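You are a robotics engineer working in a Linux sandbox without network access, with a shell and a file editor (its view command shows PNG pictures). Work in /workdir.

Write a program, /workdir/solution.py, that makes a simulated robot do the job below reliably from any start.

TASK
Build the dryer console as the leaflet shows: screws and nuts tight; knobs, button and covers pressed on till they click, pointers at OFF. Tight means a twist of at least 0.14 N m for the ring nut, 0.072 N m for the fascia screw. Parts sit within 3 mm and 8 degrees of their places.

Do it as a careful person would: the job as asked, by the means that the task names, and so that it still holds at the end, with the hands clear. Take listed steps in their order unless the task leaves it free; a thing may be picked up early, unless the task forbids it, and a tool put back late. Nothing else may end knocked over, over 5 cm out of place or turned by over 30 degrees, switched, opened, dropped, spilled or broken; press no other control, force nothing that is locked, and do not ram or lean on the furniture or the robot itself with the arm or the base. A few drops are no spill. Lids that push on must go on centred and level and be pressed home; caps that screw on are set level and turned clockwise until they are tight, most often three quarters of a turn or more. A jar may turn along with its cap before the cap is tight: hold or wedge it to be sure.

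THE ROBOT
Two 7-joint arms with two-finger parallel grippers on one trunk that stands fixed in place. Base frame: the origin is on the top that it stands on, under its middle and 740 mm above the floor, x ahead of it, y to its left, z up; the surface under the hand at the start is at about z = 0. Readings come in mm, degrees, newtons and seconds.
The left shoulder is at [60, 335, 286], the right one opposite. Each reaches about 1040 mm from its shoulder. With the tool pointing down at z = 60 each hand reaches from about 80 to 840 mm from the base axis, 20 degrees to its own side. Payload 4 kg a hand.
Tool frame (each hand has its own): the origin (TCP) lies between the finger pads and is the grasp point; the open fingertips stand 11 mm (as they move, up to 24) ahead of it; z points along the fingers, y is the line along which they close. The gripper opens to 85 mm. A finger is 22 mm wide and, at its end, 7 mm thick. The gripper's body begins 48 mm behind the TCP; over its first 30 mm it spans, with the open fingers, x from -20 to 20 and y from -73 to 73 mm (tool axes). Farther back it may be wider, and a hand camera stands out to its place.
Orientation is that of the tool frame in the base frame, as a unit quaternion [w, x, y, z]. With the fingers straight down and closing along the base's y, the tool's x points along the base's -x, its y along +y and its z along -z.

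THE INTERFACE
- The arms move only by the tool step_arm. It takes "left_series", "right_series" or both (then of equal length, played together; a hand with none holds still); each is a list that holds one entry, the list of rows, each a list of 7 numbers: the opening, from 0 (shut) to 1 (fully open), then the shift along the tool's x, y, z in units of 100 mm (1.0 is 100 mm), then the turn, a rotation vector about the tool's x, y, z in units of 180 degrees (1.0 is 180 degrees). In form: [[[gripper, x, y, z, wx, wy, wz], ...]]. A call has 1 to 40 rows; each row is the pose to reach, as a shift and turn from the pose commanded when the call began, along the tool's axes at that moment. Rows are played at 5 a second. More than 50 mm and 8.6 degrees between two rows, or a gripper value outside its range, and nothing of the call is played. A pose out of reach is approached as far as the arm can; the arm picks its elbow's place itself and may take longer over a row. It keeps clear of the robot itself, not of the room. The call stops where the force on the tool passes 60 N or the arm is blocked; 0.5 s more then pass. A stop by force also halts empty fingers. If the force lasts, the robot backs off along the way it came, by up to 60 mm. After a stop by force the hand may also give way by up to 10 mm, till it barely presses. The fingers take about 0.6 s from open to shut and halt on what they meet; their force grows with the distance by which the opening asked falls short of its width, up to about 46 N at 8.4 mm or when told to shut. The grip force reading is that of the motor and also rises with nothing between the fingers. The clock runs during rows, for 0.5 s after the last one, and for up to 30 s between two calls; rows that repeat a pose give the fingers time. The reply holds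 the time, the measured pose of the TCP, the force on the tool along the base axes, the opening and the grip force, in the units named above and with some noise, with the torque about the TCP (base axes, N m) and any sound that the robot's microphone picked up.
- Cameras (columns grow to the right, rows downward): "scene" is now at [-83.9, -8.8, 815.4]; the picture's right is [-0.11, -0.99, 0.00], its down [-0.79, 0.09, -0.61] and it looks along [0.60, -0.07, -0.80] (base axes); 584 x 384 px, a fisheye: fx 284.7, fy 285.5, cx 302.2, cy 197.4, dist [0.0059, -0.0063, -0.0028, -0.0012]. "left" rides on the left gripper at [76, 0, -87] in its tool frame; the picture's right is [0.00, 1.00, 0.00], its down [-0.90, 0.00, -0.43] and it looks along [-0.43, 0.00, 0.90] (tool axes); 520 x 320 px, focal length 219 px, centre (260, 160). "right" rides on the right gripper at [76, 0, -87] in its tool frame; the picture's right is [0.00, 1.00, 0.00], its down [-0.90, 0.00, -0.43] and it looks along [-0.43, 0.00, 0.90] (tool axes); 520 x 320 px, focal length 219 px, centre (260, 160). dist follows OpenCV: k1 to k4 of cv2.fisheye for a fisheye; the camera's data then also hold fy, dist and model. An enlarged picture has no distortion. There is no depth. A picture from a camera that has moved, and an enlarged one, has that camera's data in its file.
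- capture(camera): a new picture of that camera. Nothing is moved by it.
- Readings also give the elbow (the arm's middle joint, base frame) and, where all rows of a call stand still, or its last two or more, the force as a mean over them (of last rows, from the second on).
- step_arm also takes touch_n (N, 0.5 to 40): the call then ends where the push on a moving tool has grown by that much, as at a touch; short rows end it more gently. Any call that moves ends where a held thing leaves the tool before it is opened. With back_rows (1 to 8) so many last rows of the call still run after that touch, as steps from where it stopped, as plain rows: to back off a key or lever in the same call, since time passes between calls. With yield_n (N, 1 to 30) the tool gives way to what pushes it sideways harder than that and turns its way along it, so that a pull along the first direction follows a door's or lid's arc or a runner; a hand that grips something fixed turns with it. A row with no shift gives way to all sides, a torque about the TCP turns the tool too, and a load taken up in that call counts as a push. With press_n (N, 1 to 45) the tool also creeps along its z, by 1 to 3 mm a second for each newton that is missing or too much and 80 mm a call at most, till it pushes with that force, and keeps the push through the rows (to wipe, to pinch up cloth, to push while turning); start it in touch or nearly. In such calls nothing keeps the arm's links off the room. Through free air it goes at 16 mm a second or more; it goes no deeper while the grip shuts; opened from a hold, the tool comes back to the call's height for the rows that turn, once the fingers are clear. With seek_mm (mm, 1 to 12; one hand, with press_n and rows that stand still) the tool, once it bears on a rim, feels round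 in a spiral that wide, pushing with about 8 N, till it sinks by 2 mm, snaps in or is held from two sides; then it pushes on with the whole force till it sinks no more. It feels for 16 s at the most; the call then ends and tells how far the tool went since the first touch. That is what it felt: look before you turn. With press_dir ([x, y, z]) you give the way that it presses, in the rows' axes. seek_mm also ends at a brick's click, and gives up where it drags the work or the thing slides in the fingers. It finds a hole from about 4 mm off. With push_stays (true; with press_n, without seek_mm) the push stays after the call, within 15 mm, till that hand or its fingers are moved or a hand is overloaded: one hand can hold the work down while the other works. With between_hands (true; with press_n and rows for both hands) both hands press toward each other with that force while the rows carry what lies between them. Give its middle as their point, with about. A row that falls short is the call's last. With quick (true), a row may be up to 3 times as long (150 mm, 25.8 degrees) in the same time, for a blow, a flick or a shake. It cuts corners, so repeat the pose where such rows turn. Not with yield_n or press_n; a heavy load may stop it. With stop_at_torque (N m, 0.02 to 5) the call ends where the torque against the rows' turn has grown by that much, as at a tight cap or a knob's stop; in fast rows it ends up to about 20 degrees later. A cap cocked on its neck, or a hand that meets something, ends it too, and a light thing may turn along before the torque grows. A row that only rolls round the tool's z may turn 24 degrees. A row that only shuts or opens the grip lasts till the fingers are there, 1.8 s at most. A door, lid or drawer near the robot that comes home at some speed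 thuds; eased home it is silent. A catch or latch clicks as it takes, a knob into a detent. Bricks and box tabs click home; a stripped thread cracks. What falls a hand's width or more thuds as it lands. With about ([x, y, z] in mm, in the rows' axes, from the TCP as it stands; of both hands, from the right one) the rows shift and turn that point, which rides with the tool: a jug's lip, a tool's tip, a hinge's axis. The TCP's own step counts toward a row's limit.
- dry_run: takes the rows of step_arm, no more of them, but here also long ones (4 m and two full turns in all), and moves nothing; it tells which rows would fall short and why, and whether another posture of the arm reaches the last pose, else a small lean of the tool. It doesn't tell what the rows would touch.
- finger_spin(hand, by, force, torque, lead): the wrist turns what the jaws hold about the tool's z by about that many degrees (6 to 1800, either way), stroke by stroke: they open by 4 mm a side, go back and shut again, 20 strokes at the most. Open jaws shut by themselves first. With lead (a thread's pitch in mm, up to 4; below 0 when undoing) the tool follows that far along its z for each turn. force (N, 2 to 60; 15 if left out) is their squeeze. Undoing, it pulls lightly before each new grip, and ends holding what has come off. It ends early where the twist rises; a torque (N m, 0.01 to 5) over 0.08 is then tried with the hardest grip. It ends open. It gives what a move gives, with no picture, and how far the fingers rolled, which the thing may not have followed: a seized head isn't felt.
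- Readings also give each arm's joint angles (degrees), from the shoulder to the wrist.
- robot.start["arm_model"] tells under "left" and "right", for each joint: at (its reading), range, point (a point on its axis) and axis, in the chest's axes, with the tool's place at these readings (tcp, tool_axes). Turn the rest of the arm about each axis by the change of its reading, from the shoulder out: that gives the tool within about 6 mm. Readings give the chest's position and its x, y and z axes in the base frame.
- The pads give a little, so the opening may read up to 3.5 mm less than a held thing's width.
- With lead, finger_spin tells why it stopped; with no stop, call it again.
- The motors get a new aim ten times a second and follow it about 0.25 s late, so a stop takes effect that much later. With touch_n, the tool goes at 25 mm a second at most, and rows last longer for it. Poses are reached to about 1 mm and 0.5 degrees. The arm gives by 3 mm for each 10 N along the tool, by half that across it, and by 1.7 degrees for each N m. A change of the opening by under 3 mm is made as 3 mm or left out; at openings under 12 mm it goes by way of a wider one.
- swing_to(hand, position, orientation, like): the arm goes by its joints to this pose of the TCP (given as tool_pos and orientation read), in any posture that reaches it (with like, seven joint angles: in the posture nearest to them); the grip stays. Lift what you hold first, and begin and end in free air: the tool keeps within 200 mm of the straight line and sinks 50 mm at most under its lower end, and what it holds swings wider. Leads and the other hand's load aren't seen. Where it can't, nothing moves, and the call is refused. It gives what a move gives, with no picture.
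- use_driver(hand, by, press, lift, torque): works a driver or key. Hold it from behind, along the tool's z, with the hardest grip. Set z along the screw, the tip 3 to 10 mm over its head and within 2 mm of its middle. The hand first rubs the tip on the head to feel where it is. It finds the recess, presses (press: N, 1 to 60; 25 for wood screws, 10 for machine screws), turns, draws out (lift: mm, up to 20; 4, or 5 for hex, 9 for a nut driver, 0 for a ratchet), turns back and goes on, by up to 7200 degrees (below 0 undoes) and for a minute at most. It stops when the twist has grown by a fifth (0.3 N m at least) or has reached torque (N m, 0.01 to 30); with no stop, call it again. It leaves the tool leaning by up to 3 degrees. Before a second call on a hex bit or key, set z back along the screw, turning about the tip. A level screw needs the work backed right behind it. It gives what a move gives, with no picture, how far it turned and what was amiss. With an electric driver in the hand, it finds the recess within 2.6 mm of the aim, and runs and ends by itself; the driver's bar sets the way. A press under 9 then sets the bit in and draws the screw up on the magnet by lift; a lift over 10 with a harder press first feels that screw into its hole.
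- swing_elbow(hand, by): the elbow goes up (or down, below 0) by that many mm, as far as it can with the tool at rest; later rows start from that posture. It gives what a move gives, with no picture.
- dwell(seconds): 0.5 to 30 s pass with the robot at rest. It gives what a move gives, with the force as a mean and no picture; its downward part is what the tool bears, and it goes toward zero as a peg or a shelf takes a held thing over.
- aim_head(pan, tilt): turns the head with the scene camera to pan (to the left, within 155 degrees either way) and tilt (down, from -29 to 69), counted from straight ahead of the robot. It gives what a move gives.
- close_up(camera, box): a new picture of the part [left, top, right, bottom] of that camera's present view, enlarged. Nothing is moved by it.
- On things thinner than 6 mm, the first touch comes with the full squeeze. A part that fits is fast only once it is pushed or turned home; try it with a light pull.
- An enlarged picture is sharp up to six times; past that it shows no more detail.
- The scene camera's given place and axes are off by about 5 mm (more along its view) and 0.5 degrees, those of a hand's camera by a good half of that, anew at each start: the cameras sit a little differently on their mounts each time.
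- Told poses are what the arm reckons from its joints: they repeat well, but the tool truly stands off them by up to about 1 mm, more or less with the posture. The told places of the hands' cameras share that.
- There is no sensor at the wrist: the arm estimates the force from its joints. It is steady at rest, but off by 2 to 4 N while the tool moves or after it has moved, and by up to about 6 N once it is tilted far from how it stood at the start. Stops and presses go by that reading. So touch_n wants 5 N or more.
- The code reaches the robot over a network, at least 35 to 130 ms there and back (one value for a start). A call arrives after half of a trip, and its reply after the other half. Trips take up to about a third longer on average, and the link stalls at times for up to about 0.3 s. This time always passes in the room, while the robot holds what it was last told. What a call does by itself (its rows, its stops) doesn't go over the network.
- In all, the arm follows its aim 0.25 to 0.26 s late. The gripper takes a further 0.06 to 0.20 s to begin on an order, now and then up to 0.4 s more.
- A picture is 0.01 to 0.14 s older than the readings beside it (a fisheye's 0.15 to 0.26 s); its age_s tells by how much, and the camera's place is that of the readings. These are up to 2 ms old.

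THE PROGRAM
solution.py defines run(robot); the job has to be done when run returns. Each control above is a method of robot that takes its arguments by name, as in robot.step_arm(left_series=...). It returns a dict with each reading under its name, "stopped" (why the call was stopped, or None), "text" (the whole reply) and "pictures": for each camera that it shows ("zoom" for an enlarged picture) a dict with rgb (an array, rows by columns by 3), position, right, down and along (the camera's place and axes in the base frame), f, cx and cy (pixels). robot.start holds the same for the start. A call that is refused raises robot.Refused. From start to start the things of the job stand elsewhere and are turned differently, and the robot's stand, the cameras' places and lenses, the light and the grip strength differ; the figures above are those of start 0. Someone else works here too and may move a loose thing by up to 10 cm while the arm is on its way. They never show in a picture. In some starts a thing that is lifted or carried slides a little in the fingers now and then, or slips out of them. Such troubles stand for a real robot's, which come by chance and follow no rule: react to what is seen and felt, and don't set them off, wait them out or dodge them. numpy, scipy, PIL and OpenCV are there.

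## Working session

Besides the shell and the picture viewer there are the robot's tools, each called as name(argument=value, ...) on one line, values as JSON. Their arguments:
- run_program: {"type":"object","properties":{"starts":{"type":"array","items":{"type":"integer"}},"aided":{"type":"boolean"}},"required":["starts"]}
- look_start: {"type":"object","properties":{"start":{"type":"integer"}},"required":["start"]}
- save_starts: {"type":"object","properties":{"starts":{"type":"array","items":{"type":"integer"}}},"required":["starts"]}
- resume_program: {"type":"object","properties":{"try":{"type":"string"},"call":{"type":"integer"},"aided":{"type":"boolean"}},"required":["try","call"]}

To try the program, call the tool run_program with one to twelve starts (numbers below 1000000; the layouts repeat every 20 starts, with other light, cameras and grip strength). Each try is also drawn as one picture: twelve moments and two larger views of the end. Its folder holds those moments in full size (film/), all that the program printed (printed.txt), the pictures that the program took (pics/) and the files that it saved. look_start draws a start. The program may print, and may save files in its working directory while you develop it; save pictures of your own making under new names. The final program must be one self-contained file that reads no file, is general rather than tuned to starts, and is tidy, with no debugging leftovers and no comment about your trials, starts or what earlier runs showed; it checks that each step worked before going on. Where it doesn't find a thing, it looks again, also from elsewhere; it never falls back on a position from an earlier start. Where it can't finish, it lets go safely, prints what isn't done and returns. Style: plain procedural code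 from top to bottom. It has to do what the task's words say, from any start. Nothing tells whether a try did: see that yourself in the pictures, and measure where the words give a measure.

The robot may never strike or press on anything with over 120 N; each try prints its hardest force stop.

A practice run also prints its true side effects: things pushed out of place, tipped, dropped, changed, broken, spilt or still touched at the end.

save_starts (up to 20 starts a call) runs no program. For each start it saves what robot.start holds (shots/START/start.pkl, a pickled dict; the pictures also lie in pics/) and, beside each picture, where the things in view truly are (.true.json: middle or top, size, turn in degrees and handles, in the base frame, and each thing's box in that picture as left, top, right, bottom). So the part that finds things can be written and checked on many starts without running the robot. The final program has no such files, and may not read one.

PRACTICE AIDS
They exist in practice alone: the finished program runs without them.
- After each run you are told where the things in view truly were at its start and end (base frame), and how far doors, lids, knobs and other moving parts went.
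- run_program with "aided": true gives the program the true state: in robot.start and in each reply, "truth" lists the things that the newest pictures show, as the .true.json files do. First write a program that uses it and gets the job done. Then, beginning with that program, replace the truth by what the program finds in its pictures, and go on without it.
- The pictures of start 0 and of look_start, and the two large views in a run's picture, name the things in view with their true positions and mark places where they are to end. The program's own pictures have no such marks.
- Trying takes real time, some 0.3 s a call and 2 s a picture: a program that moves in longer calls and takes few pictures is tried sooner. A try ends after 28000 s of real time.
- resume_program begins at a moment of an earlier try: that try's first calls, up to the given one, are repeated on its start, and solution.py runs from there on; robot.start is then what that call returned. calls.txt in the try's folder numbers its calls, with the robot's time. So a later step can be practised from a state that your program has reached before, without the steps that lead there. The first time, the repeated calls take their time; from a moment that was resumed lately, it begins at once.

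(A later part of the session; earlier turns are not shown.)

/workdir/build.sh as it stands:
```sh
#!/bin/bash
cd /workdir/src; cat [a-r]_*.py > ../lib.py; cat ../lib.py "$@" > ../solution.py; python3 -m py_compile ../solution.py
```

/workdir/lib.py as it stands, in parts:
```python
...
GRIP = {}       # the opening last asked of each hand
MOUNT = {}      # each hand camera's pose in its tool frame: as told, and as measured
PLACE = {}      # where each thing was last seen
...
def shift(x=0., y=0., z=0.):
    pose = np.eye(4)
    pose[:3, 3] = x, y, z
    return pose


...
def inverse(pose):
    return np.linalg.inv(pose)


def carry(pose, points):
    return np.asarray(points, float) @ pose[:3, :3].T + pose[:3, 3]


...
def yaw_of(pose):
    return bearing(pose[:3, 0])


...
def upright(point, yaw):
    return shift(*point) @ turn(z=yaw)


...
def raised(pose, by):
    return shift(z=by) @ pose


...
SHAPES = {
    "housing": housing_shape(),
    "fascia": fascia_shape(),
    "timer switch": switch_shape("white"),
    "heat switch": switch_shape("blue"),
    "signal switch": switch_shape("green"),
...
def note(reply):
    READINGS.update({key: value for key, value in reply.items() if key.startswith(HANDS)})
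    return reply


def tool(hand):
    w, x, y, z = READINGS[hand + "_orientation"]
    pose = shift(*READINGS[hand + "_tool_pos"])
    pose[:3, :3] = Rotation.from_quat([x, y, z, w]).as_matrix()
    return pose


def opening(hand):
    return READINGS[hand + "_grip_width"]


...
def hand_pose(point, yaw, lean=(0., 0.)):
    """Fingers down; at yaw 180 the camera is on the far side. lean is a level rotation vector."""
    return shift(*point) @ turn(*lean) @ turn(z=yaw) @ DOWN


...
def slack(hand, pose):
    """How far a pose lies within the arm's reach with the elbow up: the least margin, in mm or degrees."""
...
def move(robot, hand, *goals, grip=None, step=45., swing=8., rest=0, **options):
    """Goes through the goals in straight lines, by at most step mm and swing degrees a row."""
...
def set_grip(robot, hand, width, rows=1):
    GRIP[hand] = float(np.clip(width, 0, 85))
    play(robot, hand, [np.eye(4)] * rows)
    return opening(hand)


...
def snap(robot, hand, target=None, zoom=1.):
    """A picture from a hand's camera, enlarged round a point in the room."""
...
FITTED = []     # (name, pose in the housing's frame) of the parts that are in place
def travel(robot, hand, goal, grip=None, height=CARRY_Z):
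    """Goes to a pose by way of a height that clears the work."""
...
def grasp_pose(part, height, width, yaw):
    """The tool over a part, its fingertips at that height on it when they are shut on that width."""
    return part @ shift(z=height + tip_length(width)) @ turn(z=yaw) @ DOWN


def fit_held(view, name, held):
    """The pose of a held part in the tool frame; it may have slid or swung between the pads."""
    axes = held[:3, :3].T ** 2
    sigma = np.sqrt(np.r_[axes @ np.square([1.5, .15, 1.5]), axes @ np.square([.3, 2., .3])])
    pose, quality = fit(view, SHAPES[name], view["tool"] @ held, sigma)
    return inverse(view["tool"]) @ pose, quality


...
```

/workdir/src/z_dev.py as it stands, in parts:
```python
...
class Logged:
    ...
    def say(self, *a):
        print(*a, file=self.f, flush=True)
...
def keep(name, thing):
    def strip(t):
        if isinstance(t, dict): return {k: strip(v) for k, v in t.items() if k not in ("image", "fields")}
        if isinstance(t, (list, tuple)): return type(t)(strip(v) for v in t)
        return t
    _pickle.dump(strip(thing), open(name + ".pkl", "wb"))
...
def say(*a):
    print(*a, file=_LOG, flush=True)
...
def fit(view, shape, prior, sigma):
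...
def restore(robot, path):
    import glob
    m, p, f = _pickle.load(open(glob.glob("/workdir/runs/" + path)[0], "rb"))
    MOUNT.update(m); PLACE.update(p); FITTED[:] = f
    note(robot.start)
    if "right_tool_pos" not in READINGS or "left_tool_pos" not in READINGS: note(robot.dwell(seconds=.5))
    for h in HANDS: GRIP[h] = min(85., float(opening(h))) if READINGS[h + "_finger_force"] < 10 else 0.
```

```bash
cd /workdir; cat src/d_vision.py src/e_search.py src/g_handle.py
```

```text
# ---------------------------------------------------------------- pictures

def camera_pose(picture):
    u, _, v = np.linalg.svd(np.c_[picture["right"], picture["down"], picture["along"]])
    pose = shift(*picture["position"])
    pose[:3, :3] = u @ v
    return pose


def make_view(picture, hand):
    """A picture with the measured pose of its camera; covers lists what stands in the way."""
    pose = camera_pose(picture) @ inverse(MOUNT[hand]["told"])
    return dict(rgb=picture["rgb"], f=picture["f"], centre=np.array([picture["cx"], picture["cy"]]), tool=pose,
                camera=pose @ MOUNT[hand]["true"], covers=[(pose, dict(blocks=gripper_blocks(opening(hand)), drums=[]))],
                image=cv2.GaussianBlur(np.sqrt(picture["rgb"].astype(np.float32) + 6) * 16, (0, 0), .8), fields={})


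def snap(robot, hand, target=None, zoom=1.):
    """A picture from a hand's camera, enlarged round a point in the room."""
    if target is None:
        return make_view(robot.capture(camera=hand)["pictures"][hand], hand)
    point = carry(inverse(tool(hand) @ MOUNT[hand]["true"]), target)
    size, half = MOUNT[hand]["size"], MOUNT[hand]["size"] / 2 / zoom
    middle = np.clip(point[:2] / max(point[2], 1) * MOUNT[hand]["f"] + size / 2, half, size - half)
    reply = robot.close_up(camera=hand, box=np.r_[middle - half, middle + half].round().tolist())
    return make_view(reply["pictures"]["zoom"], hand)


def stitch(first, second):
    """Sets one picture beside another, evened out in exposure."""
    gain = np.median((first[:, -1] + 1.) / (second[:, 0] + 1.), axis=0)
    return np.hstack([first / np.sqrt(gain), second * np.sqrt(gain)])


def panorama(robot, hand):
    """The camera's whole view at twice its size, put together from four enlarged quarters."""
    w, h = MOUNT[hand]["size"] / 2
    tiles = [robot.close_up(camera=hand, box=[x, y, x + w, y + h])["pictures"]["zoom"] for y in (0, h) for x in (0, w)]
    top, bottom = (stitch(a["rgb"], b["rgb"]).transpose(1, 0, 2) for a, b in (tiles[:2], tiles[2:]))
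    rgb = np.clip(stitch(top, bottom).transpose(1, 0, 2), 0, 255).astype(np.uint8, order="C")
    return make_view(dict(tiles[0], rgb=rgb), hand)


def project(view, points):
    seen = carry(inverse(view["camera"]), points)
    return seen[..., :2] / np.maximum(seen[..., 2:], 1) * view["f"] + view["centre"]


def sample(image, pixels, kind=cv2.INTER_LINEAR):
    return cv2.remap(image, (pixels - .5).astype(np.float32), None, kind)


def scale_at(view, pose):
    """Pixels for each mm."""
    return view["f"] / max(carry(inverse(view["camera"]), pose[:3, 3])[2], 60)


def hidden(points, eye, shape, inset=.4):
    ray = eye - points
    ray[abs(ray) < 1e-9] = 1e-9
    result = np.zeros(len(points), bool)
    for block in shape["blocks"]:
        a, b = (np.array(block[0::2]) + inset - points) / ray, (np.array(block[1::2]) - inset - points) / ray
        result |= np.maximum(np.minimum(a, b).max(1), 0) < np.minimum(np.maximum(a, b).min(1), 1)
    for x, y, r, z0, z1 in shape["drums"]:
        span = np.sort(np.clip((np.array([z0 + inset, z1 - inset]) - points[:, 2:]) / ray[:, 2:], 0, 1))
        offset = points[:, :2] - [x, y]
        nearest = np.clip(-(offset * ray[:, :2]).sum(1) / (ray[:, :2] ** 2).sum(1), span[:, 0], span[:, 1])
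        result |= (span[:, 1] > span[:, 0]) & (np.linalg.norm(offset + nearest[:, None] * ray[:, :2], axis=1) < r - inset)
    return result


def in_sight(view, points, border=5):
    pixels = project(view, points)
    result = (pixels > border).all(1) & (pixels < np.array(view["rgb"].shape[1::-1]) - border).all(1)
    for pose, shape in view["covers"]:
        back = inverse(pose)
        result &= ~hidden(carry(back, points), carry(back, view["camera"][:3, 3]), shape, -.3)
    return result


def outline(shape, eye):
    """The edges of a shape that face an eye, with the flanks of its drums."""
    edges = [shape["edges"]]
    for x, y, r, z0, z1 in shape["drums"]:
        spread = np.arccos(min(r / np.hypot(eye[0] - x, eye[1] - y), 1.))
        for a in np.arctan2(eye[1] - y, eye[0] - x) + np.array([-spread, spread]):
            foot = np.array([x + r * np.cos(a), y + r * np.sin(a), 0])
            edges.append(line(foot + [0, 0, z0], foot + [0, 0, z1], min(2., r / 3), .6))
    edges = np.vstack(edges)
    return edges[~hidden(edges[:, :3], eye, shape)]


def visible_edges(view, shape, pose):
    """Points of the shape that the view shows, with their pixels and the edges' normals there."""
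    edges = outline(shape, carry(inverse(pose), view["camera"][:3, 3]))
    edges = edges[in_sight(view, carry(pose, edges[:, :3]))]
    pixels = project(view, carry(pose, edges[:, :3]))
    along = project(view, carry(pose, edges[:, :3] + .1 * edges[:, 3:])) - pixels
    along /= np.linalg.norm(along, axis=1, keepdims=True) + 1e-12
    return edges[:, :3], pixels, along[:, ::-1] * [-1, 1]


def doubled(normals):
    return np.stack([normals[..., 0] ** 2 - normals[..., 1] ** 2, 2 * normals[..., 0] * normals[..., 1]], -1)


def edge_field(image):
    """Thin edges, each pixel a vector of up to unit length at twice the angle of the edge's normal."""
    gx, gy = (cv2.Sobel(image, cv2.CV_32F, *order, scale=1 / 8) for order in ((1, 0), (0, 1)))
    field = np.dstack([(gx * gx - gy * gy).sum(2), 2 * (gx * gy).sum(2)])
    power = np.linalg.norm(field, axis=2) + 1e-6
    angle = np.arctan2(field[..., 1], field[..., 0]) / 2
    grid, normal = np.dstack(np.indices(power.shape)[::-1]) + .5, np.dstack([np.cos(angle), np.sin(angle)])
    crest = (power >= sample(power, grid + normal)) & (power > sample(power, grid - normal))
    return field * (crest * np.clip((np.sqrt(power) - 1.5) / 4, 0, 1) / power)[..., None].astype(np.float32)


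def spread(field, blur):
    return cv2.GaussianBlur(field, (0, 0), blur) * np.float32(2.5 * blur)


def field_of(view, blur):
    fields = view["fields"]
    if 0 not in fields:
        fields[0] = edge_field(view["image"])
    if blur not in fields:
        fields[blur] = spread(fields[0], blur)
    return fields[blur]


# ---------------------------------------------------------------- fitting shapes to pictures

def match(view, shape, pose):
    """The share of a shape's visible edges that the picture bears out, 0 to 1."""
    _, pixels, normals = visible_edges(view, shape, pose)
    if len(pixels) < 15:
        return 0.
    blur = float(np.clip(np.round(.4 * scale_at(view, pose), 1), 1., 2.))
    return float(np.clip((sample(field_of(view, blur), pixels[None])[0] * doubled(normals)).sum(1), 0, 1).mean())


def explore(sights, pose, sigma, count=900, blurs=(1., .6, .4)):
    """The best of many poses that are drawn round the given one, sigma being their spread."""
    best, width = np.zeros(6), np.array(sigma, float)
    for blur_mm in blurs:
        trials = best + np.vstack([np.zeros(6), RANDOM.normal(size=(count, 6)) * width])
        turns = Rotation.from_rotvec(trials[:, 3:], degrees=True).as_matrix()
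        score = -.002 * ((trials / sigma) ** 2).sum(1)
        for view, shape in sights:
            points, _, normals = visible_edges(view, shape, pose @ as_pose(best))
            if len(points) < 15:
                continue
            chosen = RANDOM.permutation(len(points))[:250]
            pixels = project(view, carry(pose, points[chosen] @ turns.transpose(0, 2, 1) + trials[:, None, :3]))
            blur = float(max(1., np.round(blur_mm * scale_at(view, pose @ shift(*points.mean(0))))))
            agreement = (sample(field_of(view, blur), pixels) * doubled(normals[chosen])).sum(2)
            score += np.clip(agreement, -.3, 1).mean(1) / len(sights)
        best, width, count = trials[score.argmax()], width * .35, 900
    return pose @ as_pose(best)


def nearest_edges(view, pixels, normals, reach):
    """How far along each normal the picture has an edge, and how sure that is."""
    steps = np.arange(-np.ceil(reach) - 1, np.ceil(reach) + 1.1, .5)
    across = pixels[:, None] + steps[:, None] * normals[:, None]
    profile = sum(sample(view["image"], across + side * normals[:, None, ::-1] * [1, -1], cv2.INTER_CUBIC)
                  for side in (-1.5, 0, 1.5)) / 3
    slope = np.linalg.norm(profile[:, 2:] - profile[:, :-2], axis=2)
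    before, here, after = slope[:, :-2], slope[:, 1:-1], slope[:, 2:]
    peaks = here * ((here >= after) & (here > before))
    index = np.arange(len(pixels)), (np.sqrt(peaks) * np.exp(-(steps[2:-2] / reach) ** 2)).argmax(1)
    bend = np.minimum(before[index] - 2 * here[index] + after[index], -1e-6)
    return steps[2:-2][index[1]] + np.clip(.25 * (before - after)[index] / bend, -.5, .5), np.clip((peaks[index] - 2) / 6, 0, 1)


def refine(sights, pose, prior, sigma, reaches=(1.2, .8, .5, .5), noise=.3):
    """Least squares on the edges of (view, shape) pairs, with a pull toward the prior pose."""
    nudges = [as_pose(.01 * row) for row in np.eye(6)]
    for reach in reaches:
        slopes, errors, weights, limits = [np.zeros((0, 6))], [[]], [[]], [[]]
        for view, shape in sights:
            points, pixels, normals = visible_edges(view, shape, pose)
            if len(points) < 8:
                continue
            scale = scale_at(view, pose @ shift(*points.mean(0)))
            reach_px = max(reach * scale, 1.5)
            offsets, sure = nearest_edges(view, pixels, normals, reach_px)
            moved = [((project(view, carry(pose @ nudge, points)) - pixels) * normals).sum(1) for nudge in nudges]
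            slopes.append(np.transpose(moved) / .01 / scale)
            errors.append(offsets / scale)
            weights.append(sure / noise ** 2)
            limits.append(np.full(len(points), .35 * reach_px / scale))
        slopes, errors, weights, limits = map(np.concatenate, (slopes, errors, weights, limits))
        pull, drift, change = np.array(sigma, float) ** -2, as_vector(inverse(prior) @ pose), np.zeros(6)
        for _ in range(6):
            trust = weights / (1 + ((errors - slopes @ change) / limits) ** 2)
            change = np.linalg.solve(slopes.T @ (slopes * trust[:, None]) + np.diag(pull), slopes.T @ (trust * errors) - pull * drift)
        pose = pose @ as_pose(change)
    return pose


def fit(view, shape, prior, sigma):
    """The pose of a shape that stands near the prior one, and how well it matches."""
    pose = refine([(view, shape)], explore([(view, shape)], prior, sigma), prior, sigma)
    return pose, match(view, shape, pose)


def finger_sight(robot, hand, width, zoom):
    """A picture of the fingertips, and their outline in the frame of the camera as it is told."""
    width = set_grip(robot, hand, width, 2) if abs(width - opening(hand)) > 1 else opening(hand)
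    view = snap(robot, hand, carry(tool(hand), [0, 0, tip_length(width) - 8]), zoom)
    view.update(camera=np.eye(4), covers=[])
    edges, back = finger_shape(width)["edges"], inverse(MOUNT[hand]["told"])
    return view, make_shape([np.c_[carry(back, edges[:, :3]), edges[:, 3:] @ back[:3, :3].T]])


def fit_fingers(sights):
    """The error in a camera's mounting, and how well the fingers' outline then matches."""
    results = []
    for depth in (-7, 0, 7):
        error = explore(sights, shift(z=depth), [2.5, 2.5, 3.5, .01, .01, .01], 6000, (.5, .3, .2))
        error = refine(sights, error, np.eye(4), [2, 2, 4, .3, .3, .3], (.6, .5, .3, .2, .2), .1)
        results.append((min(match(view, shape, error) for view, shape in sights), error))
    return max(results, key=lambda result: result[0])


def mount_as_told(robot, hand):
    picture = robot.start["pictures"][hand]
    told = inverse(tool(hand)) @ camera_pose(picture)
    told[:3, :3] = (turn(y=-25.5) @ turn(z=90))[:3, :3]
    MOUNT[hand] = dict(told=told, true=told, f=picture["f"], size=np.array(picture["rgb"].shape[1::-1], float))


def calibrate(robot, hand):
    """Measures how the camera sits on its hand, from the outline of the hand's own fingers."""
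    for attempt in range(4):
        quality, error = fit_fingers([finger_sight(robot, hand, 85, 2.6), finger_sight(robot, hand, 30, 5.)])
        if quality > .55:
            MOUNT[hand]["true"] = MOUNT[hand]["told"] @ inverse(error)
            return
        move(robot, hand, shift(x=40) @ tool(hand) @ turn(z=20))
    raise Trouble(f"the {hand} camera doesn't show its fingers")


# ---------------------------------------------------------------- finding things

# Bounds on red over green, blue over green, and brightness over that of the whole picture.
COLOURS = {"white": (.9, 1.22, .78, 1.08, 1.05, 9), "blue": (0, .97, 1.12, 9, 0, 9), "green": (0, .95, 0, .86, 0, 9),
           "orange": (1.2, 1.9, 0, .78, .7, 9), "red": (1.7, 99, .5, 1.3, 0, 9), "dark": (.85, 1.28, .76, 1.2, 0, .85),
           "grey": (.88, 1.22, .78, 1.12, .65, 9), "cream": (.97, 1.26, .7, .97, .9, 9)}


def coloured(rgb, colour, light=None):
    r, g, b = np.moveaxis(rgb.astype(np.float32) + 1, -1, 0)
    low, high = COLOURS[colour][0::2], COLOURS[colour][1::2]
    values = [r / g, b / g] + ([(r + g + b) / 3 / light] if light else [])
    return np.all([(value > lo) & (value < hi) for value, lo, hi in zip(values, low, high)], axis=0)


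def light_of(view):
    return float(np.median(view["rgb"][:int(.6 * len(view["rgb"]))], axis=(0, 1)).mean())


def colour_share(view, shape, pose, light=None):
    dabs = carry(pose, shape["dabs"])
    dabs = dabs[in_sight(view, dabs)]
    return float(coloured(sample(view["rgb"], project(view, dabs)[None]), shape["colour"], light).mean()) if len(dabs) else 0.


def on_plane(view, pixels, z):
    rays = np.c_[(np.array(pixels, float) - view["centre"]) / view["f"], np.ones(len(pixels))] @ view["camera"][:3, :3].T
    eye = view["camera"][:3, 3]
    return eye + rays * ((z - eye[2]) / np.minimum(rays[:, 2], -.2))[:, None]


def from_above(view, z, cell):
    """What the view shows of the level z, as a map: its points, colours and edges."""
    if (z, cell) not in view["fields"]:
        h, w = view["rgb"].shape[:2]
        corners = on_plane(view, [(0, 0), (w, 0), (0, h), (w, h)], z)[:, :2]
        low, high = np.maximum(corners.min(0), WORK_AREA[0]), np.minimum(corners.max(0), WORK_AREA[1])
        x, y = np.meshgrid(*(np.arange(a, max(b, a + 9 * cell), cell) for a, b in zip(low, high)))
        points = np.dstack([x, y, np.full_like(x, z)])
        coarse = points[::4, ::4]
        seen = in_sight(view, coarse.reshape(-1, 3), 2).reshape(coarse.shape[:2]).astype(np.uint8)
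        seen = cv2.erode(cv2.resize(seen, x.shape[::-1], interpolation=cv2.INTER_NEAREST), np.ones((3, 3)))
        pixels, density = project(view, points), cell * scale_at(view, shift(*points.mean((0, 1))))
        image = cv2.GaussianBlur(view["image"], (0, 0), .35 * density) if density > 1.5 else view["image"]
        field = spread(edge_field(sample(image, pixels)) * seen[..., None], 1.1)
        view["fields"][z, cell] = points, sample(view["rgb"], pixels) * seen[..., None], field
    return view["fields"][z, cell]


def stamp(points, values, cell, radius):
    """Points with their values, laid into a square kernel."""
    kernel = np.zeros((2 * radius + 1, 2 * radius + 1), np.float32)
    column, row = (np.round(points[:, :2] / cell).astype(int) + radius).T
    np.add.at(kernel, (row, column), values / len(points))
    return kernel


def candidates(view, shape, foot, count):
    """The level poses at which a shape's edges and colour best fit the view."""
    cell = 2.5 if shape["size"] > 100 else 1.
    points, rgb, field = from_above(view, foot + shape["face"], cell)
    edges = shape["edges"][(abs(shape["edges"][:, 2] - shape["face"]) < 3) & (abs(shape["edges"][:, 5]) < .5)]
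    radius = int(shape["size"] / cell) + 3
    paint = coloured(rgb, shape["colour"], light_of(view)).astype(np.float32) * rgb.any(2) if shape["colour"] else None
    best, best_yaw = np.full(points.shape[:2], -1., np.float32), np.zeros(points.shape[:2])
    for yaw in np.arange(0, max(shape["period"], 1), np.degrees(1.6 * cell / shape["size"])) if shape["period"] else [0.]:
        places, normals = carry(turn(z=yaw), edges[:, :3]), -doubled(carry(turn(z=yaw), edges[:, 3:]))
        score = sum(cv2.filter2D(field[..., i], -1, stamp(places, normals[:, i], cell, radius), borderType=cv2.BORDER_CONSTANT)
                    for i in (0, 1))
        if paint is not None:
            dabs = stamp(carry(turn(z=yaw), shape["dabs"]), np.ones(len(shape["dabs"])), cell, radius)
            score *= .2 + .8 * cv2.filter2D(paint, -1, dabs, borderType=cv2.BORDER_CONSTANT)
        best_yaw[score > best] = yaw
        best = np.maximum(best, score)
    poses = []
    while len(poses) < count and best.max() > .12:
        row, column = np.unravel_index(best.argmax(), best.shape)
        poses.append(upright([*points[row, column, :2], foot], best_yaw[row, column]))
        cv2.circle(best, (int(column), int(row)), int(min(shape["size"] / 2, 12) / cell), -1., -1)
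    return poses


def search(view, name, foot, count=5):
    """All things of a name that the view shows, as (match, pose) and the best first."""
    shape, found = SHAPES[name], []
    for guess in candidates(view, shape, foot, count):
        turns = np.arange(0, 360, shape["period"]) if name in KEYED else [0]
        fits = [fit(view, shape, guess @ turn(z=yaw), shape["play"]) for yaw in turns]
        pose, quality = max(fits, key=lambda result: result[1] + .3 * tab_share(view, name, result[0]))
        if quality > .45 and (not shape["colour"] or colour_share(view, shape, pose, light_of(view)) > .5):
            found.append((quality, pose))
    found.sort(key=lambda result: -result[0])
    return [(quality, pose) for i, (quality, pose) in enumerate(found)
            if all(apart(pose, other) > min(shape["size"], 30) for _, other in found[:i])]


def tab_share(view, name, pose):
    """How much of a switch's brass key tab shows where the pose puts it."""
    if name not in TAB_Y:
        return 0.
    dabs = np.array([(x, TAB_Y[name] + y, 16.3) for x in (-4, 0, 4) for y in (0, 1.5)])
    shown = ~hidden(dabs, carry(inverse(pose), view["camera"][:3, 3]), SHAPES[name])
    r, g, b = sample(view["rgb"], project(view, carry(pose, dabs))[None])[0].T + 1.
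    return float(np.where(shown, (b < .55 * g) & (r > g) & (r < 1.8 * g), .3).mean())


# ---------------------------------------------------------------- handling parts

CARRY_Z = 110.
FITTED = []     # (name, pose in the housing's frame) of the parts that are in place


def travel(robot, hand, goal, grip=None, height=CARRY_Z):
    """Goes to a pose by way of a height that clears the work."""
    here = tool(hand)
    if apart(here, goal) < 12:
        return move(robot, hand, goal, grip=grip)
    ways = [raised(pose, height - pose[2, 3]) for pose in (here, goal) if pose[2, 3] < height - 1]
    return move(robot, hand, *ways, goal, grip=grip)


def settle(robot, hand, goal):
    """Goes to a nearby pose and makes up for what the arm falls short."""
    for attempt in range(3):
        reply = move(robot, hand, goal, step=20.)
        error = as_vector(inverse(goal) @ tool(hand))
        if reply["stopped"] or (np.linalg.norm(error[:3]) < .2 and np.linalg.norm(error[3:]) < .12):
            break
    return reply


def grasp_pose(part, height, width, yaw):
    """The tool over a part, its fingertips at that height on it when they are shut on that width."""
    return part @ shift(z=height + tip_length(width)) @ turn(z=yaw) @ DOWN


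def fit_held(view, name, held):
    """The pose of a held part in the tool frame; it may have slid or swung between the pads."""
    axes = held[:3, :3].T ** 2
    sigma = np.sqrt(np.r_[axes @ np.square([1.5, .15, 1.5]), axes @ np.square([.3, 2., .3])])
    pose, quality = fit(view, SHAPES[name], view["tool"] @ held, sigma)
    return inverse(view["tool"]) @ pose, quality


def fit_housing(view):
    view["covers"] += [(PLACE["housing"] @ seat, SHAPES[name]) for name, seat in FITTED]
    return fit(view, SHAPES["housing"], PLACE["housing"], [1.5, 1.5, .7, .2, .1, .3])
```

```bash
cd /workdir; cat src/z_dev.py src/t_1.py src/t_2.py; cat tools/sv.py tools/lg.sh tools/vv.sh; cat /tmp/t4.py
```

```text
# ================================================================ development only
import pickle as _pickle, time as _time
class Logged:
    def __init__(self, robot):
        self._r, self.start, self.Refused, self.n, self.t0 = robot, robot.start, robot.Refused, 0, _time.time()
        self.f = open("log.txt", "a")
    def say(self, *a):
        print(*a, file=self.f, flush=True)
    def __getattr__(self, name):
        def call(**k):
            self.n += 1
            try:
                r = getattr(self._r, name)(**k)
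            except self.Refused as e:
                self.say(self.n, name, "REFUSED", e); raise
            h = k.get("hand") or k.get("camera") or ("left" if "left_series" in k else "right")
            opt = {a: b for a, b in k.items() if not a.endswith("_series") and a not in ("hand", "position", "orientation", "like", "camera")}
            if h + "_tool_pos" in r:
                extra = [f"{a}:{b}" for a, b in r.items() if not a.startswith(("left_", "right_", "chest", "head pan")) and "joints allow" not in a and a not in ("text", "time", "stopped", "truth", "pictures") and not a.startswith("stopped")]
                self.say(self.n, f"t={r['time']} rt={_time.time() - self.t0:.0f}", name, h[0], len(k[h + "_series"][0]) if h + "_series" in k else "", opt or "", r[h + "_tool_pos"], "F", r[h + "_force"], "w", r[h + "_grip_width"], r[h + "_finger_force"], "j", [round(j) for j in r[h + "_joint angles"]], ("STOP " + r["stopped"][:90]) if r["stopped"] else "", *extra)
            else:
                self.say(self.n, name, h[0], opt or "")
            return r
        return call
def keep(name, thing):
    def strip(t):
        if isinstance(t, dict): return {k: strip(v) for k, v in t.items() if k not in ("image", "fields")}
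        if isinstance(t, (list, tuple)): return type(t)(strip(v) for v in t)
        return t
    _pickle.dump(strip(thing), open(name + ".pkl", "wb"))
np.set_printoptions(precision=2, suppress=True, linewidth=170)
_LOG = open("log.txt", "a") if "__file__" not in globals() or "solution" in str(globals().get("__file__")) else None
def say(*a):
    print(*a, file=_LOG, flush=True)
_NAMES = {id(s): n for n, s in SHAPES.items()}
_fit0, _count = fit, [0]
def fit(view, shape, prior, sigma):
    pose, q = _fit0(view, shape, prior, sigma)
    if view["rgb"].shape[1] < 600 and view["f"] > 250:
        if "tag" not in view:
            _count[0] += 1; view["tag"] = f"v{_count[0]:03d}"; view["drawn"] = view["rgb"].copy(); view["fits"] = []
        name = _NAMES.get(id(shape), "?")
        say("   fit", view["tag"], name, f"q={q:.2f}", "pose", as_vector(pose), "d", as_vector(inverse(prior) @ pose))
        for p in visible_edges(view, shape, pose)[1]:
            cv2.circle(view["drawn"], tuple(int(x) for x in ((p - .5) * 16).round()), 8, (255, 0, 0), -1, cv2.LINE_AA, 4)
        cv2.imwrite(view["tag"] + ".jpg", view["drawn"][..., ::-1])
        view["fits"].append((name, prior, pose))
        keep(view["tag"], {k: v for k, v in view.items() if k != "drawn"})
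    return pose, q
def restore(robot, path):
    import glob
    m, p, f = _pickle.load(open(glob.glob("/workdir/runs/" + path)[0], "rb"))
    MOUNT.update(m); PLACE.update(p); FITTED[:] = f
    note(robot.start)
    if "right_tool_pos" not in READINGS or "left_tool_pos" not in READINGS: note(robot.dwell(seconds=.5))
    for h in HANDS: GRIP[h] = min(85., float(opening(h))) if READINGS[h + "_finger_force"] < 10 else 0.
GR={"timer switch":(34,15,17),"heat switch":(34,15,17),"signal switch":(34,15,17),"buzzer":(22,13,13),"time display":(44,15,17),"start switch":(22,16,17)}
def run(robot):
    robot=Logged(robot); note(robot.start)
    for h in HANDS:
        GRIP[h]=85.; mount_as_told(robot,h)
    unfold(robot,'left',hand_pose((500,330,280),180,(0,-10)))
    calibrate(robot,'left')
    unfold(robot,'right',hand_pose((520,-330,310),180,(0,-10)))
    calibrate(robot,'right'); set_grip(robot,'right',85)
    v=panorama(robot,'right')
    PLACE['housing']=search(v,'housing',0.,2)[0][1]; PLACE['fascia']=search(v,'fascia',16.,2)[0][1]
    move(robot,'right',hand_pose((580,-540,230),180,(0,-10)))
    v=panorama(robot,'right')
    for name in SEAT_X: PLACE[name]=search(v,name,4.,3)[0][1]
    hand='right'
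    for name in SEAT_X:
        w,h,_=GR[name]; part=PLACE[name]
        if name in('buzzer','start switch'):
            per=SHAPES[name]['period']
            part=upright(part[:3,3],90+wrap(yaw_of(part)-90,per) if per else 90)
        part=upright([*part[:2,3],4.],yaw_of(part))
        g=grasp_pose(part,h,w,90)
        travel(robot,hand,raised(g,45),grip=w+16)
        v=snap(robot,hand,carry(part,[0,0,25]),3.)
        part,q=fit(v,SHAPES[name],part,[2,2,1.,.2,.2,2 if SHAPES[name]['period'] else .01])
        part=upright([*part[:2,3],4.],yaw_of(part))
        g=grasp_pose(part,h,w,90)
        move(robot,hand,raised(g,22)); move(robot,hand,g,touch_n=10)
        say('width',set_grip(robot,hand,0))
        held=inverse(tool(hand))@part; held[1,3]=0
        seat=shift(SEAT_X[name],0,FLOOR_Z)
        goal=PLACE['housing']@seat@inverse(held)
        travel(robot,hand,raised(goal,40),height=125)
        v=snap(robot,hand,carry(PLACE['housing']@seat,[0,0,35]),1.8)
        held,q=fit_held(v,name,held); v['covers'].append((v['tool']@held,SHAPES[name]))
        H,q=fit_housing(v); PLACE['housing']=H
        goal=H@seat@inverse(held)
        settle(robot,hand,raised(goal,12.5))
        r=move(robot,hand,raised(goal,-2),touch_n=8)
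        say('depth',as_vector(inverse(goal)@tool(hand)),r['text'][-200:] if name=='timer switch' else '')
        set_grip(robot,hand,w+8,2)
        move(robot,hand,raised(tool(hand),45))
        v=snap(robot,hand,carry(H@seat,[0,0,25]),1.8)
        v['covers'].append((H@seat,SHAPES[name]))
        H,q=fit_housing(v); PLACE['housing']=H
        v['covers']=[c for c in v['covers'] if c[1] is not SHAPES[name]]+[(H,SHAPES['housing'])]
        p,q=fit(v,SHAPES[name],H@seat,[1.5,1.5,2,1,1,1])
        FITTED.append((name,seat))
    keep('state',(MOUNT,PLACE,FITTED))
HEAD=12.2
def lying(head,yaw): return shift(*head)@turn(z=yaw)@turn(y=-76)@shift(z=-HEAD)   # yaw: direction head -> tip
def run(robot):
    robot=Logged(robot); restore(robot,'013_start0/state.pkl')
    move(robot,'right',hand_pose((520,-450,180),180))
    hand='left'; name='fascia screw'; sh=SHAPES[name]
    H=upright((514.5,-131,0),101)
    part=lying((299.5,198.4,4.65),-21)
    def grasp(part):
        head=carry(part,[0,0,HEAD]); yaw=bearing(-part[:3,2])
        return hand_pose(head+[0,0,tip_length(9)-4.15],yaw)@shift(x=7.5)
    g=grasp(part); say('slack',slack(hand,g))
    travel(robot,hand,raised(g,32),grip=30)
    v=snap(robot,hand,carry(part,[0,0,8]),6)
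    part,q=fit(v,sh,part,[1.5,1.5,1.5,8,1,.01])
    g=grasp(part); g[2,3]=.5+tip_length(9)
    move(robot,hand,raised(g,6),grip=17); move(robot,hand,raised(g,-2),touch_n=6)
    say('touch',as_vector(inverse(g)@tool(hand)))
    move(robot,hand,raised(tool(hand),.9))
    say('width',set_grip(robot,hand,0))
    held=inverse(tool(hand))@part; held[1,3]=0
    move(robot,hand,raised(tool(hand),100))
    v=snap(robot,hand,carry(tool(hand)@held,[0,0,8]),6); held,q=fit_held(v,name,held); say('held',held[:3,3],held[:3,2])
    def standing(H,az,up):
        side=np.cross(held[:3,2],[0,1,0]); side/=np.linalg.norm(side)   # in the tool frame, level when the screw stands
        side*=np.sign(side[2])
        F=np.eye(4); F[:3,:3]=np.c_[side,np.cross(held[:3,2],side),held[:3,2]]; F[:3,3]=held[:3,3]
        return upright(carry(H,[212,0,FASCIA_Z+up]),az)@inverse(F)

    az=-100
    g=standing(H,az,12); t=hand_terms(hand,g)
    move(robot,hand,hand_pose(t[:3]+[0,0,70],t[3]),raised(g,70))
    move(robot,hand,g)
    for i in range(2):
        v=snap(robot,hand,carry(H,[205,0,40]),2.5)
        held,q=fit_held(v,name,held); say('held',held[:3,3],held[:3,2])
        F,q=fit(v,SHAPES['fascia'],H@shift(z=33),[1.5,1.5,1.,.3,.1,.3]); H=F@shift(z=-33)
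        move(robot,hand,standing(H,az,3))
    g=standing(H,az,-7)
    move(robot,hand,g,touch_n=6); say('tip',carry(inverse(H)@tool(hand),held[:3,3]))
    v=snap(robot,hand,carry(H,[212,0,40]),5); fit_held(v,name,held)
    set_grip(robot,hand,24,2)
    v=snap(robot,hand,carry(H,[212,0,40]),5); fit(v,sh,H@shift(212,0,33),[.5,.5,2,3,3,.01])
    move(robot,hand,raised(tool(hand),70))
    g=hand_pose(carry(H,[212,0,100]),190)
    move(robot,hand,hand_pose(g[:3,3]+[0,0,20],t[3]),g)
    v=snap(robot,hand,carry(H,[212,0,40]),5); fit(v,sh,H@shift(212,0,33),[.5,.5,2,3,3,.01])
    PLACE['housing']=H
    keep('state',(MOUNT,PLACE,FITTED))
import sys,pickle,glob,json
sys.path.insert(0,'/workdir'); sys.path.insert(0,'/workdir/tools')
import numpy as np, cv2
from mont import mont
def load(n):
    return pickle.load(open(glob.glob(f'/workdir/runs/0[01][09]_start{n}/survey.pkl')[0],'rb'))
def truth(n):
    out=[]
    for f in glob.glob(f'/workdir/shots/{n}/pics/000_*.true.json'):
        for t in json.load(open(f))['things']:
            if not any(o['name']==t['name'] and np.linalg.norm(np.array(o['centre'])-t['centre'])<2 for o in out): out.append(t)
    return out
import lib
from lib import *
def revive(v):
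    v['image']=cv2.GaussianBlur(np.sqrt(v["rgb"].astype(np.float32) + 6) * 16, (0, 0), .8); v['fields']={}
    return v
def draw(view,items,scale=1):
    im=cv2.resize(view['rgb'],None,fx=scale,fy=scale,interpolation=cv2.INTER_CUBIC).copy()
    for shape,pose,col in items:
        _,px,_=visible_edges(view,shape,pose)
        for p in px: cv2.circle(im,tuple(int(x) for x in ((p*scale-.5)*16).round()),10,col,-1,cv2.LINE_AA,4)
    return im
def crop(view,im,point,half,scale=1,out=None):
    p=project(view,np.array(point,float))*scale
    c=cv2.getRectSubPix(im,(int(2*half*scale),int(2*half*scale)),(float(p[0]),float(p[1])))
    return c if out is None else cv2.resize(c,(out,out),interpolation=cv2.INTER_CUBIC)
#!/bin/bash
# lg.sh run  : short log
sed -E 's/ rt=[0-9]+//; s/ j \[[^]]*\]//; s/step_arm //; s/ +/ /g' $(ls -d /workdir/runs/$1*|head -1)/log.txt | grep -v close_up | sed 's/STOP stopped in row [0-9]* ([a-z]* hand): the force on the tool changed by as much as was asked; the c\?/TOUCH/' | cut -c1-${2:-190}
#!/bin/bash
# vv.sh run cols scale [numbers...] : montage of overlays
d=$(ls -d /workdir/runs/$1*|head -1); c=$2; s=$3; shift 3; rm -f /workdir/view/a.png; cd $d
if [ $# = 0 ]; then f=$(ls v*.jpg); else f=""; for n in "$@"; do f="$f $(printf v%03d.jpg $n)"; done; fi
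python3 /workdir/tools/mont.py /workdir/view/a.png $c $s $f 2>&1 | tail -1
import sys,time; sys.path.insert(0,'/workdir/tools')
from sv import *
np.set_printoptions(precision=2,suppress=True,linewidth=170)
P=pickle.load(open('/workdir/view/pans.pkl','rb'))
FOOT={'housing':0,'fascia':16,'knob tray':0,'switch tray':0}
for n in map(int,sys.argv[1:]):
    ims=[];line=f'{n}: '
    for k,names in (('right_pan',['housing','fascia']),('right_pan2',['switch tray',*SEAT_X,'end cover']),('left_pan',['knob tray','ring nut','control knob','start button'])):
        v=revive(P[n][k]); items=[]
        for name in names:
            t=time.time()
            r=search(v,name,FOOT.get(name,4.),2 if name in ('housing','fascia','knob tray','switch tray') else 6 if name in('ring nut','control knob') else 4)
            line+=f"{name[:6]} "+','.join(f'{q:.2f}'+(f'/{yaw_of(p):.0f}' if name in KEYED else '') for q,p in r)+f'({time.time()-t:.1f}) '
            items+=[(SHAPES[name],p,(255,0,0) if i==0 else (255,0,255)) for i,(q,p) in enumerate(r)]
        ims.append(draw(v,items)); v.pop('image'); v.pop('fields')
    print(line,flush=True)
    mont(ims,f'/workdir/view/d{n}.png',2,.9)
```

View /workdir/start0/pics/000_scene.png

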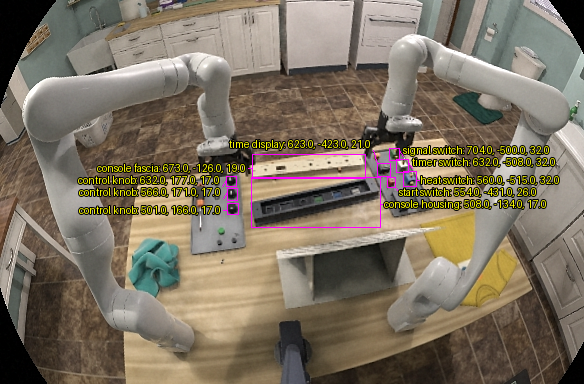

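```bash
cd /workdir; ls runs; ls runs/019_start0 | head -50; tools/lg.sh 019 220; cat shots/0/pics/000_scene.true.json | head -c 3500
```

```text
002_start0
003_start0
004_start0
005_start0
006_start0
008_start0
008_start17
008_start9
009_start0
009_start1
009_start2
009_start3
009_start4
009_start5
009_start6
009_start7
009_start8
009_start9
010_start10
010_start11
010_start12
010_start13
010_start14
010_start15
010_start16
010_start17
010_start18
010_start19
011_start0
012_start0
013_start0
014_start0
015_start0
016_start0
017_start0
018_start0
019_start0
calls.txt
film
film.png
log.txt
pics
printed.txt
solution.py
state.pkl
v001.jpg
v001.pkl
v002.jpg
v002.pkl
v003.jpg
v003.pkl
v004.jpg
v004.pkl
v005.jpg
v005.pkl
v006.jpg
v006.pkl
v007.jpg
v007.pkl
1 t=167.7 r 11 [519.6, -451.0, 178.2] F [0.2, -1.3, 0.8] w 85.1 0.2 
slack -21.059295824025412
2 t=172.2 l 20 [345.7, 234.5, 153.8] F [-0.6, 1.0, -1.0] w 29.7 0.1 
3 t=174.8 l 9 [292.8, 201.1, 56.7] F [-1.9, 0.8, 2.4] w 29.7 0.1 
 fit v001 fascia screw q=0.69 pose [310.69 194.39 3.04 -13.84 -75.05 -17.77] d [1.31 0.27 0.28 0.08 0.06 0. ]
5 t=176.2 l 1 [292.9, 201.3, 31.1] F [0.0, 1.0, 0.8] w 16.8 0.1 
6 t=177.4 l 1 {'touch_n': 6} [293.3, 201.6, 24.4] F [0.0, 0.0, 2.8] w 16.8 0.1 TOUCH
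touch [-0.52 0.53 0.48 -0.25 -0.07 -0.07]
7 t=178.2 l 1 [293.3, 201.4, 25.5] F [-1.7, 1.1, 0.2] w 16.8 0.1 
8 t=179.4 l 1 [293.3, 201.4, 25.5] F [-1.7, 1.2, 0.3] w 8.7 46.4 
width 8.7
9 t=180.5 l 3 [293.1, 201.8, 125.4] F [0.0, 1.5, -1.5] w 8.7 46.3 
 fit v002 fascia screw q=0.66 pose [310.68 195.19 103.01 -13.96 -75.68 -17.64] d [-0.07 -0.04 0.03 -0.08 -0.62 -0. ]
held [-18.67 -0.04 22.55] [ 0.97 0. -0.23]
11 t=185.8 l 23 [477.6, 94.9, 143.1] F [-1.6, 1.7, 0.4] w 8.7 46.0 
12 t=186.8 l 2 [476.9, 94.5, 73.1] F [-2.7, 1.2, 3.0] w 8.7 45.8 
 fit v003 fascia screw q=0.61 pose [473.23 77.05 49.44 -0.31 1.05 80.42] d [-0.41 -0.01 -0.01 -0.01 1.31 -0. ]
held [-18.58 -0.05 22.95] [ 0.97 0. -0.26]
 fit v003 fascia q=0.85 pose [ 514.59 -131.33 32.99 -0.01 -0.03 101.23] d [-0.35 -0.03 -0.01 -0.02 -0.01 0.23]
14 t=187.7 l 1 [476.3, 94.2, 65.1] F [-1.5, 1.7, 2.3] w 8.7 46.1 
 fit v004 fascia screw q=0.57 pose [473.49 77.47 41.38 0.6 -0.97 79.87] d [ 0.32 -0.01 0.12 -0.03 -0.86 0. ]
held [-18.54 -0.06 22.61] [ 0.97 0. -0.24]
 fit v004 fascia q=0.67 pose [ 515.18 -131.42 33.15 -0.05 -0.07 101.24] d [-0.2 -0.56 0.16 -0.05 0. 0.01]
16 t=188.6 l 1 [477.0, 93.2, 64.9] F [-1.4, 2.0, 2.4] w 8.7 45.8 
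17 t=189.6 l 1 {'touch_n': 6} [476.7, 93.6, 55.8] F [-1.3, 0.7, 7.2] w 8.7 45.3 
tip [211.89 0.29 32.23]
 fit v005 fascia screw q=0.70 pose [473.91 77.36 32.8 -0.5 0.88 80.34] d [ 0.83 -0.03 0.26 -0.01 0.73 0. ]
19 t=191.3 l 2 [476.7, 93.6, 55.8] F [-1.1, 0.9, 3.2] w 23.5 0.0 
 fit v006 fascia screw q=0.71 pose [474. 76.71 32.19 -1.64 0.87 101.23] d [ 0.16 -0.19 -0.98 -0.25 1.6 -0. ]
21 t=192.4 l 2 [476.6, 94.0, 124.4] F [-0.5, 2.5, -0.5] w 23.5 0.0 
22 t=197.8 l 24 [474.3, 76.1, 100.6] F [-0.3, 1.3, 0.9] w 23.5 0.2 
 fit v007 fascia screw q=0.70 pose [473.75 76.54 33.74 -0.84 0.08 101.24] d [ 0.04 0.09 0.57 -0.34 0.62 -0. ]
{"time_s": 0.0, "things": [{"name": "console housing", "centre": [508.0, -134.0, 17.0], "size": [460.0, 96.0, 33.0], "yaw": 99.0, "tilt": 0, "foot_top_z": [0.0, 33.0], "box": [251, 177, 380, 227]}, {"name": "timer switch", "centre": [632.0, -508.0, 32.0], "size": [34.0, 40.0, 56.0], "yaw": 96.0, "tilt": 0, "foot_top_z": [4.0, 60.0], "box": [396, 159, 408, 172]}, {"name": "heat switch", "centre": [560.0, -515.0, 32.0], "size": [34.0, 40.0, 56.0], "yaw": 96.0, "tilt": 0, "foot_top_z": [4.0, 60.0], "box": [403, 171, 416, 186]}, {"name": "signal switch", "centre": [704.0, -500.0, 32.0], "size": [34.0, 40.0, 56.0], "yaw": 96.0, "tilt": 0, "foot_top_z": [4.0, 60.0], "box": [389, 148, 399, 160]}, {"name": "buzzer", "centre": [697.0, -415.0, 17.0], "size": [22.0, 22.0, 26.0], "yaw": 96.0, "tilt": 0, "foot_top_z": [4.0, 30.0]}, {"name": "time display", "centre": [623.0, -423.0, 21.0], "size": [44.0, 34.0, 33.0], "yaw": 96.0, "tilt": 0, "foot_top_z": [4.0, 37.0], "box": [377, 163, 390, 176]}, {"name": "start switch", "centre": [554.0, -431.0, 26.0], "size": [22.0, 22.0, 43.0], "yaw": 96.0, "tilt": 0, "foot_top_z": [4.0, 47.0], "box": [387, 177, 395, 187]}, {"name":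 "console fascia", "centre": [673.0, -126.0, 19.0], "size": [444.0, 58.0, 5.0], "yaw": 93.0, "tilt": 0, "foot_top_z": [16.0, 21.0], "box": [252, 154, 365, 178]}, {"name": "ring nut", "centre": [628.0, 233.0, 8.0], "size": [22.0, 21.0, 8.0], "yaw": 95.0, "tilt": 0, "foot_top_z": [4.0, 12.0]}, {"name": "control knob", "centre": [632.0, 177.0, 17.0], "size": [36.0, 34.0, 26.0], "yaw": 95.0, "tilt": 0, "foot_top_z": [4.0, 30.0], "box": [226, 176, 236, 186]}, {"name": "ring nut", "centre": [562.0, 228.0, 8.0], "size": [22.0, 21.0, 8.0], "yaw": 95.0, "tilt": 0, "foot_top_z": [4.0, 12.0]}, {"name": "control knob", "centre": [566.0, 171.0, 17.0], "size": [36.0, 34.0, 26.0], "yaw": 95.0, "tilt": 0, "foot_top_z": [4.0, 30.0], "box": [227, 188, 237, 200]}, {"name": "ring nut", "centre": [496.0, 223.0, 8.0], "size": [22.0, 21.0, 8.0], "yaw": 95.0, "tilt": 0, "foot_top_z": [4.0, 12.0]}, {"name": "control knob", "centre": [501.0, 166.0, 17.0], "size": [36.0, 34.0, 26.0], "yaw": 95.0, "tilt": 0, "foot_top_z": [4.0, 30.0], "box": [227, 203, 238, 214]}, {"name": "start button", "centre": [412.0, 203.0, 11.0], "size": [22.0, 22.0, 13.0], "yaw": 38.0, "tilt": 0, "foot_top_z": [4.0, 17.0]}, {"name": "fascia screw", "centre": [304.0, 197.0, 4.0], "size": [9.0, 9.0, 15.0], "yaw": -21.0, "tilt": 76, "foot_top_z": [-3.0, 10.0]}]}
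```

```bash
cd /workdir; cat > src/t_3.py <<'EOF'
def run(robot):
    robot=Logged(robot); restore(robot,'019_start0/state.pkl')
    H=PLACE['housing']; name='fascia screw'; sh=SHAPES[name]
    move(robot,'left',hand_pose((500,300,200),180))
    hand='right'
    part=H@shift(212,0,33)
    g=grasp_pose(part,10.5,8.7,90); say('slack',slack(hand,g))
    travel(robot,hand,raised(g,25),grip=22)
    v=snap(robot,hand,carry(part,[0,0,10]),4)
    v['covers'].append((part,sh))
    F,q=fit(v,SHAPES['fascia'],H@shift(z=33),[1.5,1.5,1.,.3,.1,.3]); H=F@shift(z=-33)
    v['covers'][-1]=(F,SHAPES['fascia'])
    part,q=fit(v,sh,H@shift(212,0,33),[.5,.5,1,3,3,.01])
    g=grasp_pose(upright(part[:3,3],yaw_of(H)),10.5,8.7,90)
    move(robot,hand,raised(g,8)); move(robot,hand,g,touch_n=6)
    say('width',set_grip(robot,hand,0))
    held=inverse(tool(hand))@part; held[1,3]=0
    move(robot,hand,raised(tool(hand),15),step=5)
    seat=shift(-212,0,33)
    travel(robot,hand,raised(H@seat@inverse(held),16),height=110)
    v=snap(robot,hand,carry(H@seat,[0,0,15]),3)
    held,q=fit_held(v,name,held); say('held',held[:3,3],held[:3,2]); v['covers'].append((v['tool']@held,sh))
    F,q=fit(v,SHAPES['fascia'],H@shift(z=33),[1.5,1.5,1.,.3,.1,.3]); H=F@shift(z=-33)
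    goal=H@seat@inverse(held)
    move(robot,hand,raised(goal,8)); move(robot,hand,raised(goal,-2),touch_n=6)
    say('tip',carry(inverse(H)@tool(hand),held[:3,3]))
    for i in range(5):
        r=note(robot.finger_spin(hand=hand,by=1080,force=15,torque=.09,lead=.8))
        say(r['text'][:60],'...',r['text'][-330:])
        GRIP[hand]=opening(hand)
        say('tip',carry(inverse(H)@tool(hand),held[:3,3]))
        v=snap(robot,hand,carry(H@seat,[0,0,10]),5)
        p,q=fit(v,sh,tool(hand)@held,[.5,.5,1.5,1,1,.01]); say('screw',carry(inverse(H),p[:3,3]))
        if 'twist' in r['text'] and 'rose' in r['text']: break
    move(robot,hand,raised(tool(hand),30))
    v=snap(robot,hand,carry(H@seat,[0,0,10]),5)
    p,q=fit(v,sh,H@shift(-212,0,28),[.5,.5,1.5,1,1,.01]); say('screw',carry(inverse(H),p[:3,3]))
    PLACE['housing']=H
    keep('state',(MOUNT,PLACE,FITTED))
EOF
./build.sh z_dev.py t_3.py; cat runs/019_start0/calls.txt | tail -3
```

```text
139 192.4 s step_arm
140 197.8 s step_arm
141 197.8 s close_up
```

resume_program(try="019_start0", call=140)

```text
start 0: the program ran to its end; ended at 225 s after 23 calls; force stops 0; side effects: none; picture: runs/020_start0/film.png
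truly, at the start (base frame, mm): console housing middle [508.0, -134.0, 17.0], turned 99.0 degrees; timer switch middle [632.0, -508.0, 32.0], turned 96.0 degrees; heat switch middle [560.0, -515.0, 32.0], turned 96.0 degrees; signal switch middle [704.0, -500.0, 32.0], turned 96.0 degrees; buzzer middle [697.0, -415.0, 17.0], turned 96.0 degrees; time display middle [623.0, -423.0, 21.0], turned 96.0 degrees; start switch middle [554.0, -431.0, 26.0], turned 96.0 degrees; console fascia middle [673.0, -126.0, 19.0], turned 93.0 degrees; ring nut middle [628.0, 233.0, 8.0], turned 95.0 degrees; control knob middle [632.0, 177.0, 17.0], turned 95.0 degrees; ring nut middle [562.0, 228.0, 8.0], turned 95.0 degrees; control knob middle [566.0, 171.0, 17.0], turned 95.0 degrees; ring nut middle [496.0, 223.0, 8.0], turned 95.0 degrees; control knob middle [501.0, 166.0, 17.0], turned 95.0 degrees; start button middle [412.0, 203.0, 11.0], turned 38.0 degrees; fascia screw middle [304.0, 197.0, 4.0], turned -21.0 degrees
truly, at the end (base frame, mm): console housing middle [513.0, -131.0, 17.0], turned 101.0 degrees; timer switch middle [539.0, -284.0, 33.0], turned 101.0 degrees; heat switch middle [526.0, -212.0, 33.0], turned 101.0 degrees; time display middle [490.0, -26.0, 22.0], turned 101.0 degrees; start switch middle [482.0, 33.0, 27.0], turned 101.0 degrees; console fascia middle [514.0, -131.0, 36.0], turned 101.0 degrees; ring nut middle [628.0, 233.0, 8.0], turned 95.0 degrees; control knob middle [632.0, 177.0, 17.0], turned 95.0 degrees; ring nut middle [562.0, 228.0, 8.0], turned 95.0 degrees; control knob middle [566.0, 171.0, 17.0], turned 95.0 degrees; ring nut middle [496.0, 223.0, 8.0], turned 95.0 degrees; control knob middle [501.0, 166.0, 17.0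], turned 95.0 degrees; start button middle [412.0, 203.0, 11.0], turned 38.0 degrees; end cover middle [475.0, -522.0, 15.0], turned 96.0 degrees; fascia screw middle [397.0, 148.0, 8.0], turned -73.0 degrees; end cover middle [465.0, -438.0, 15.0], turned 96.0 degrees
```

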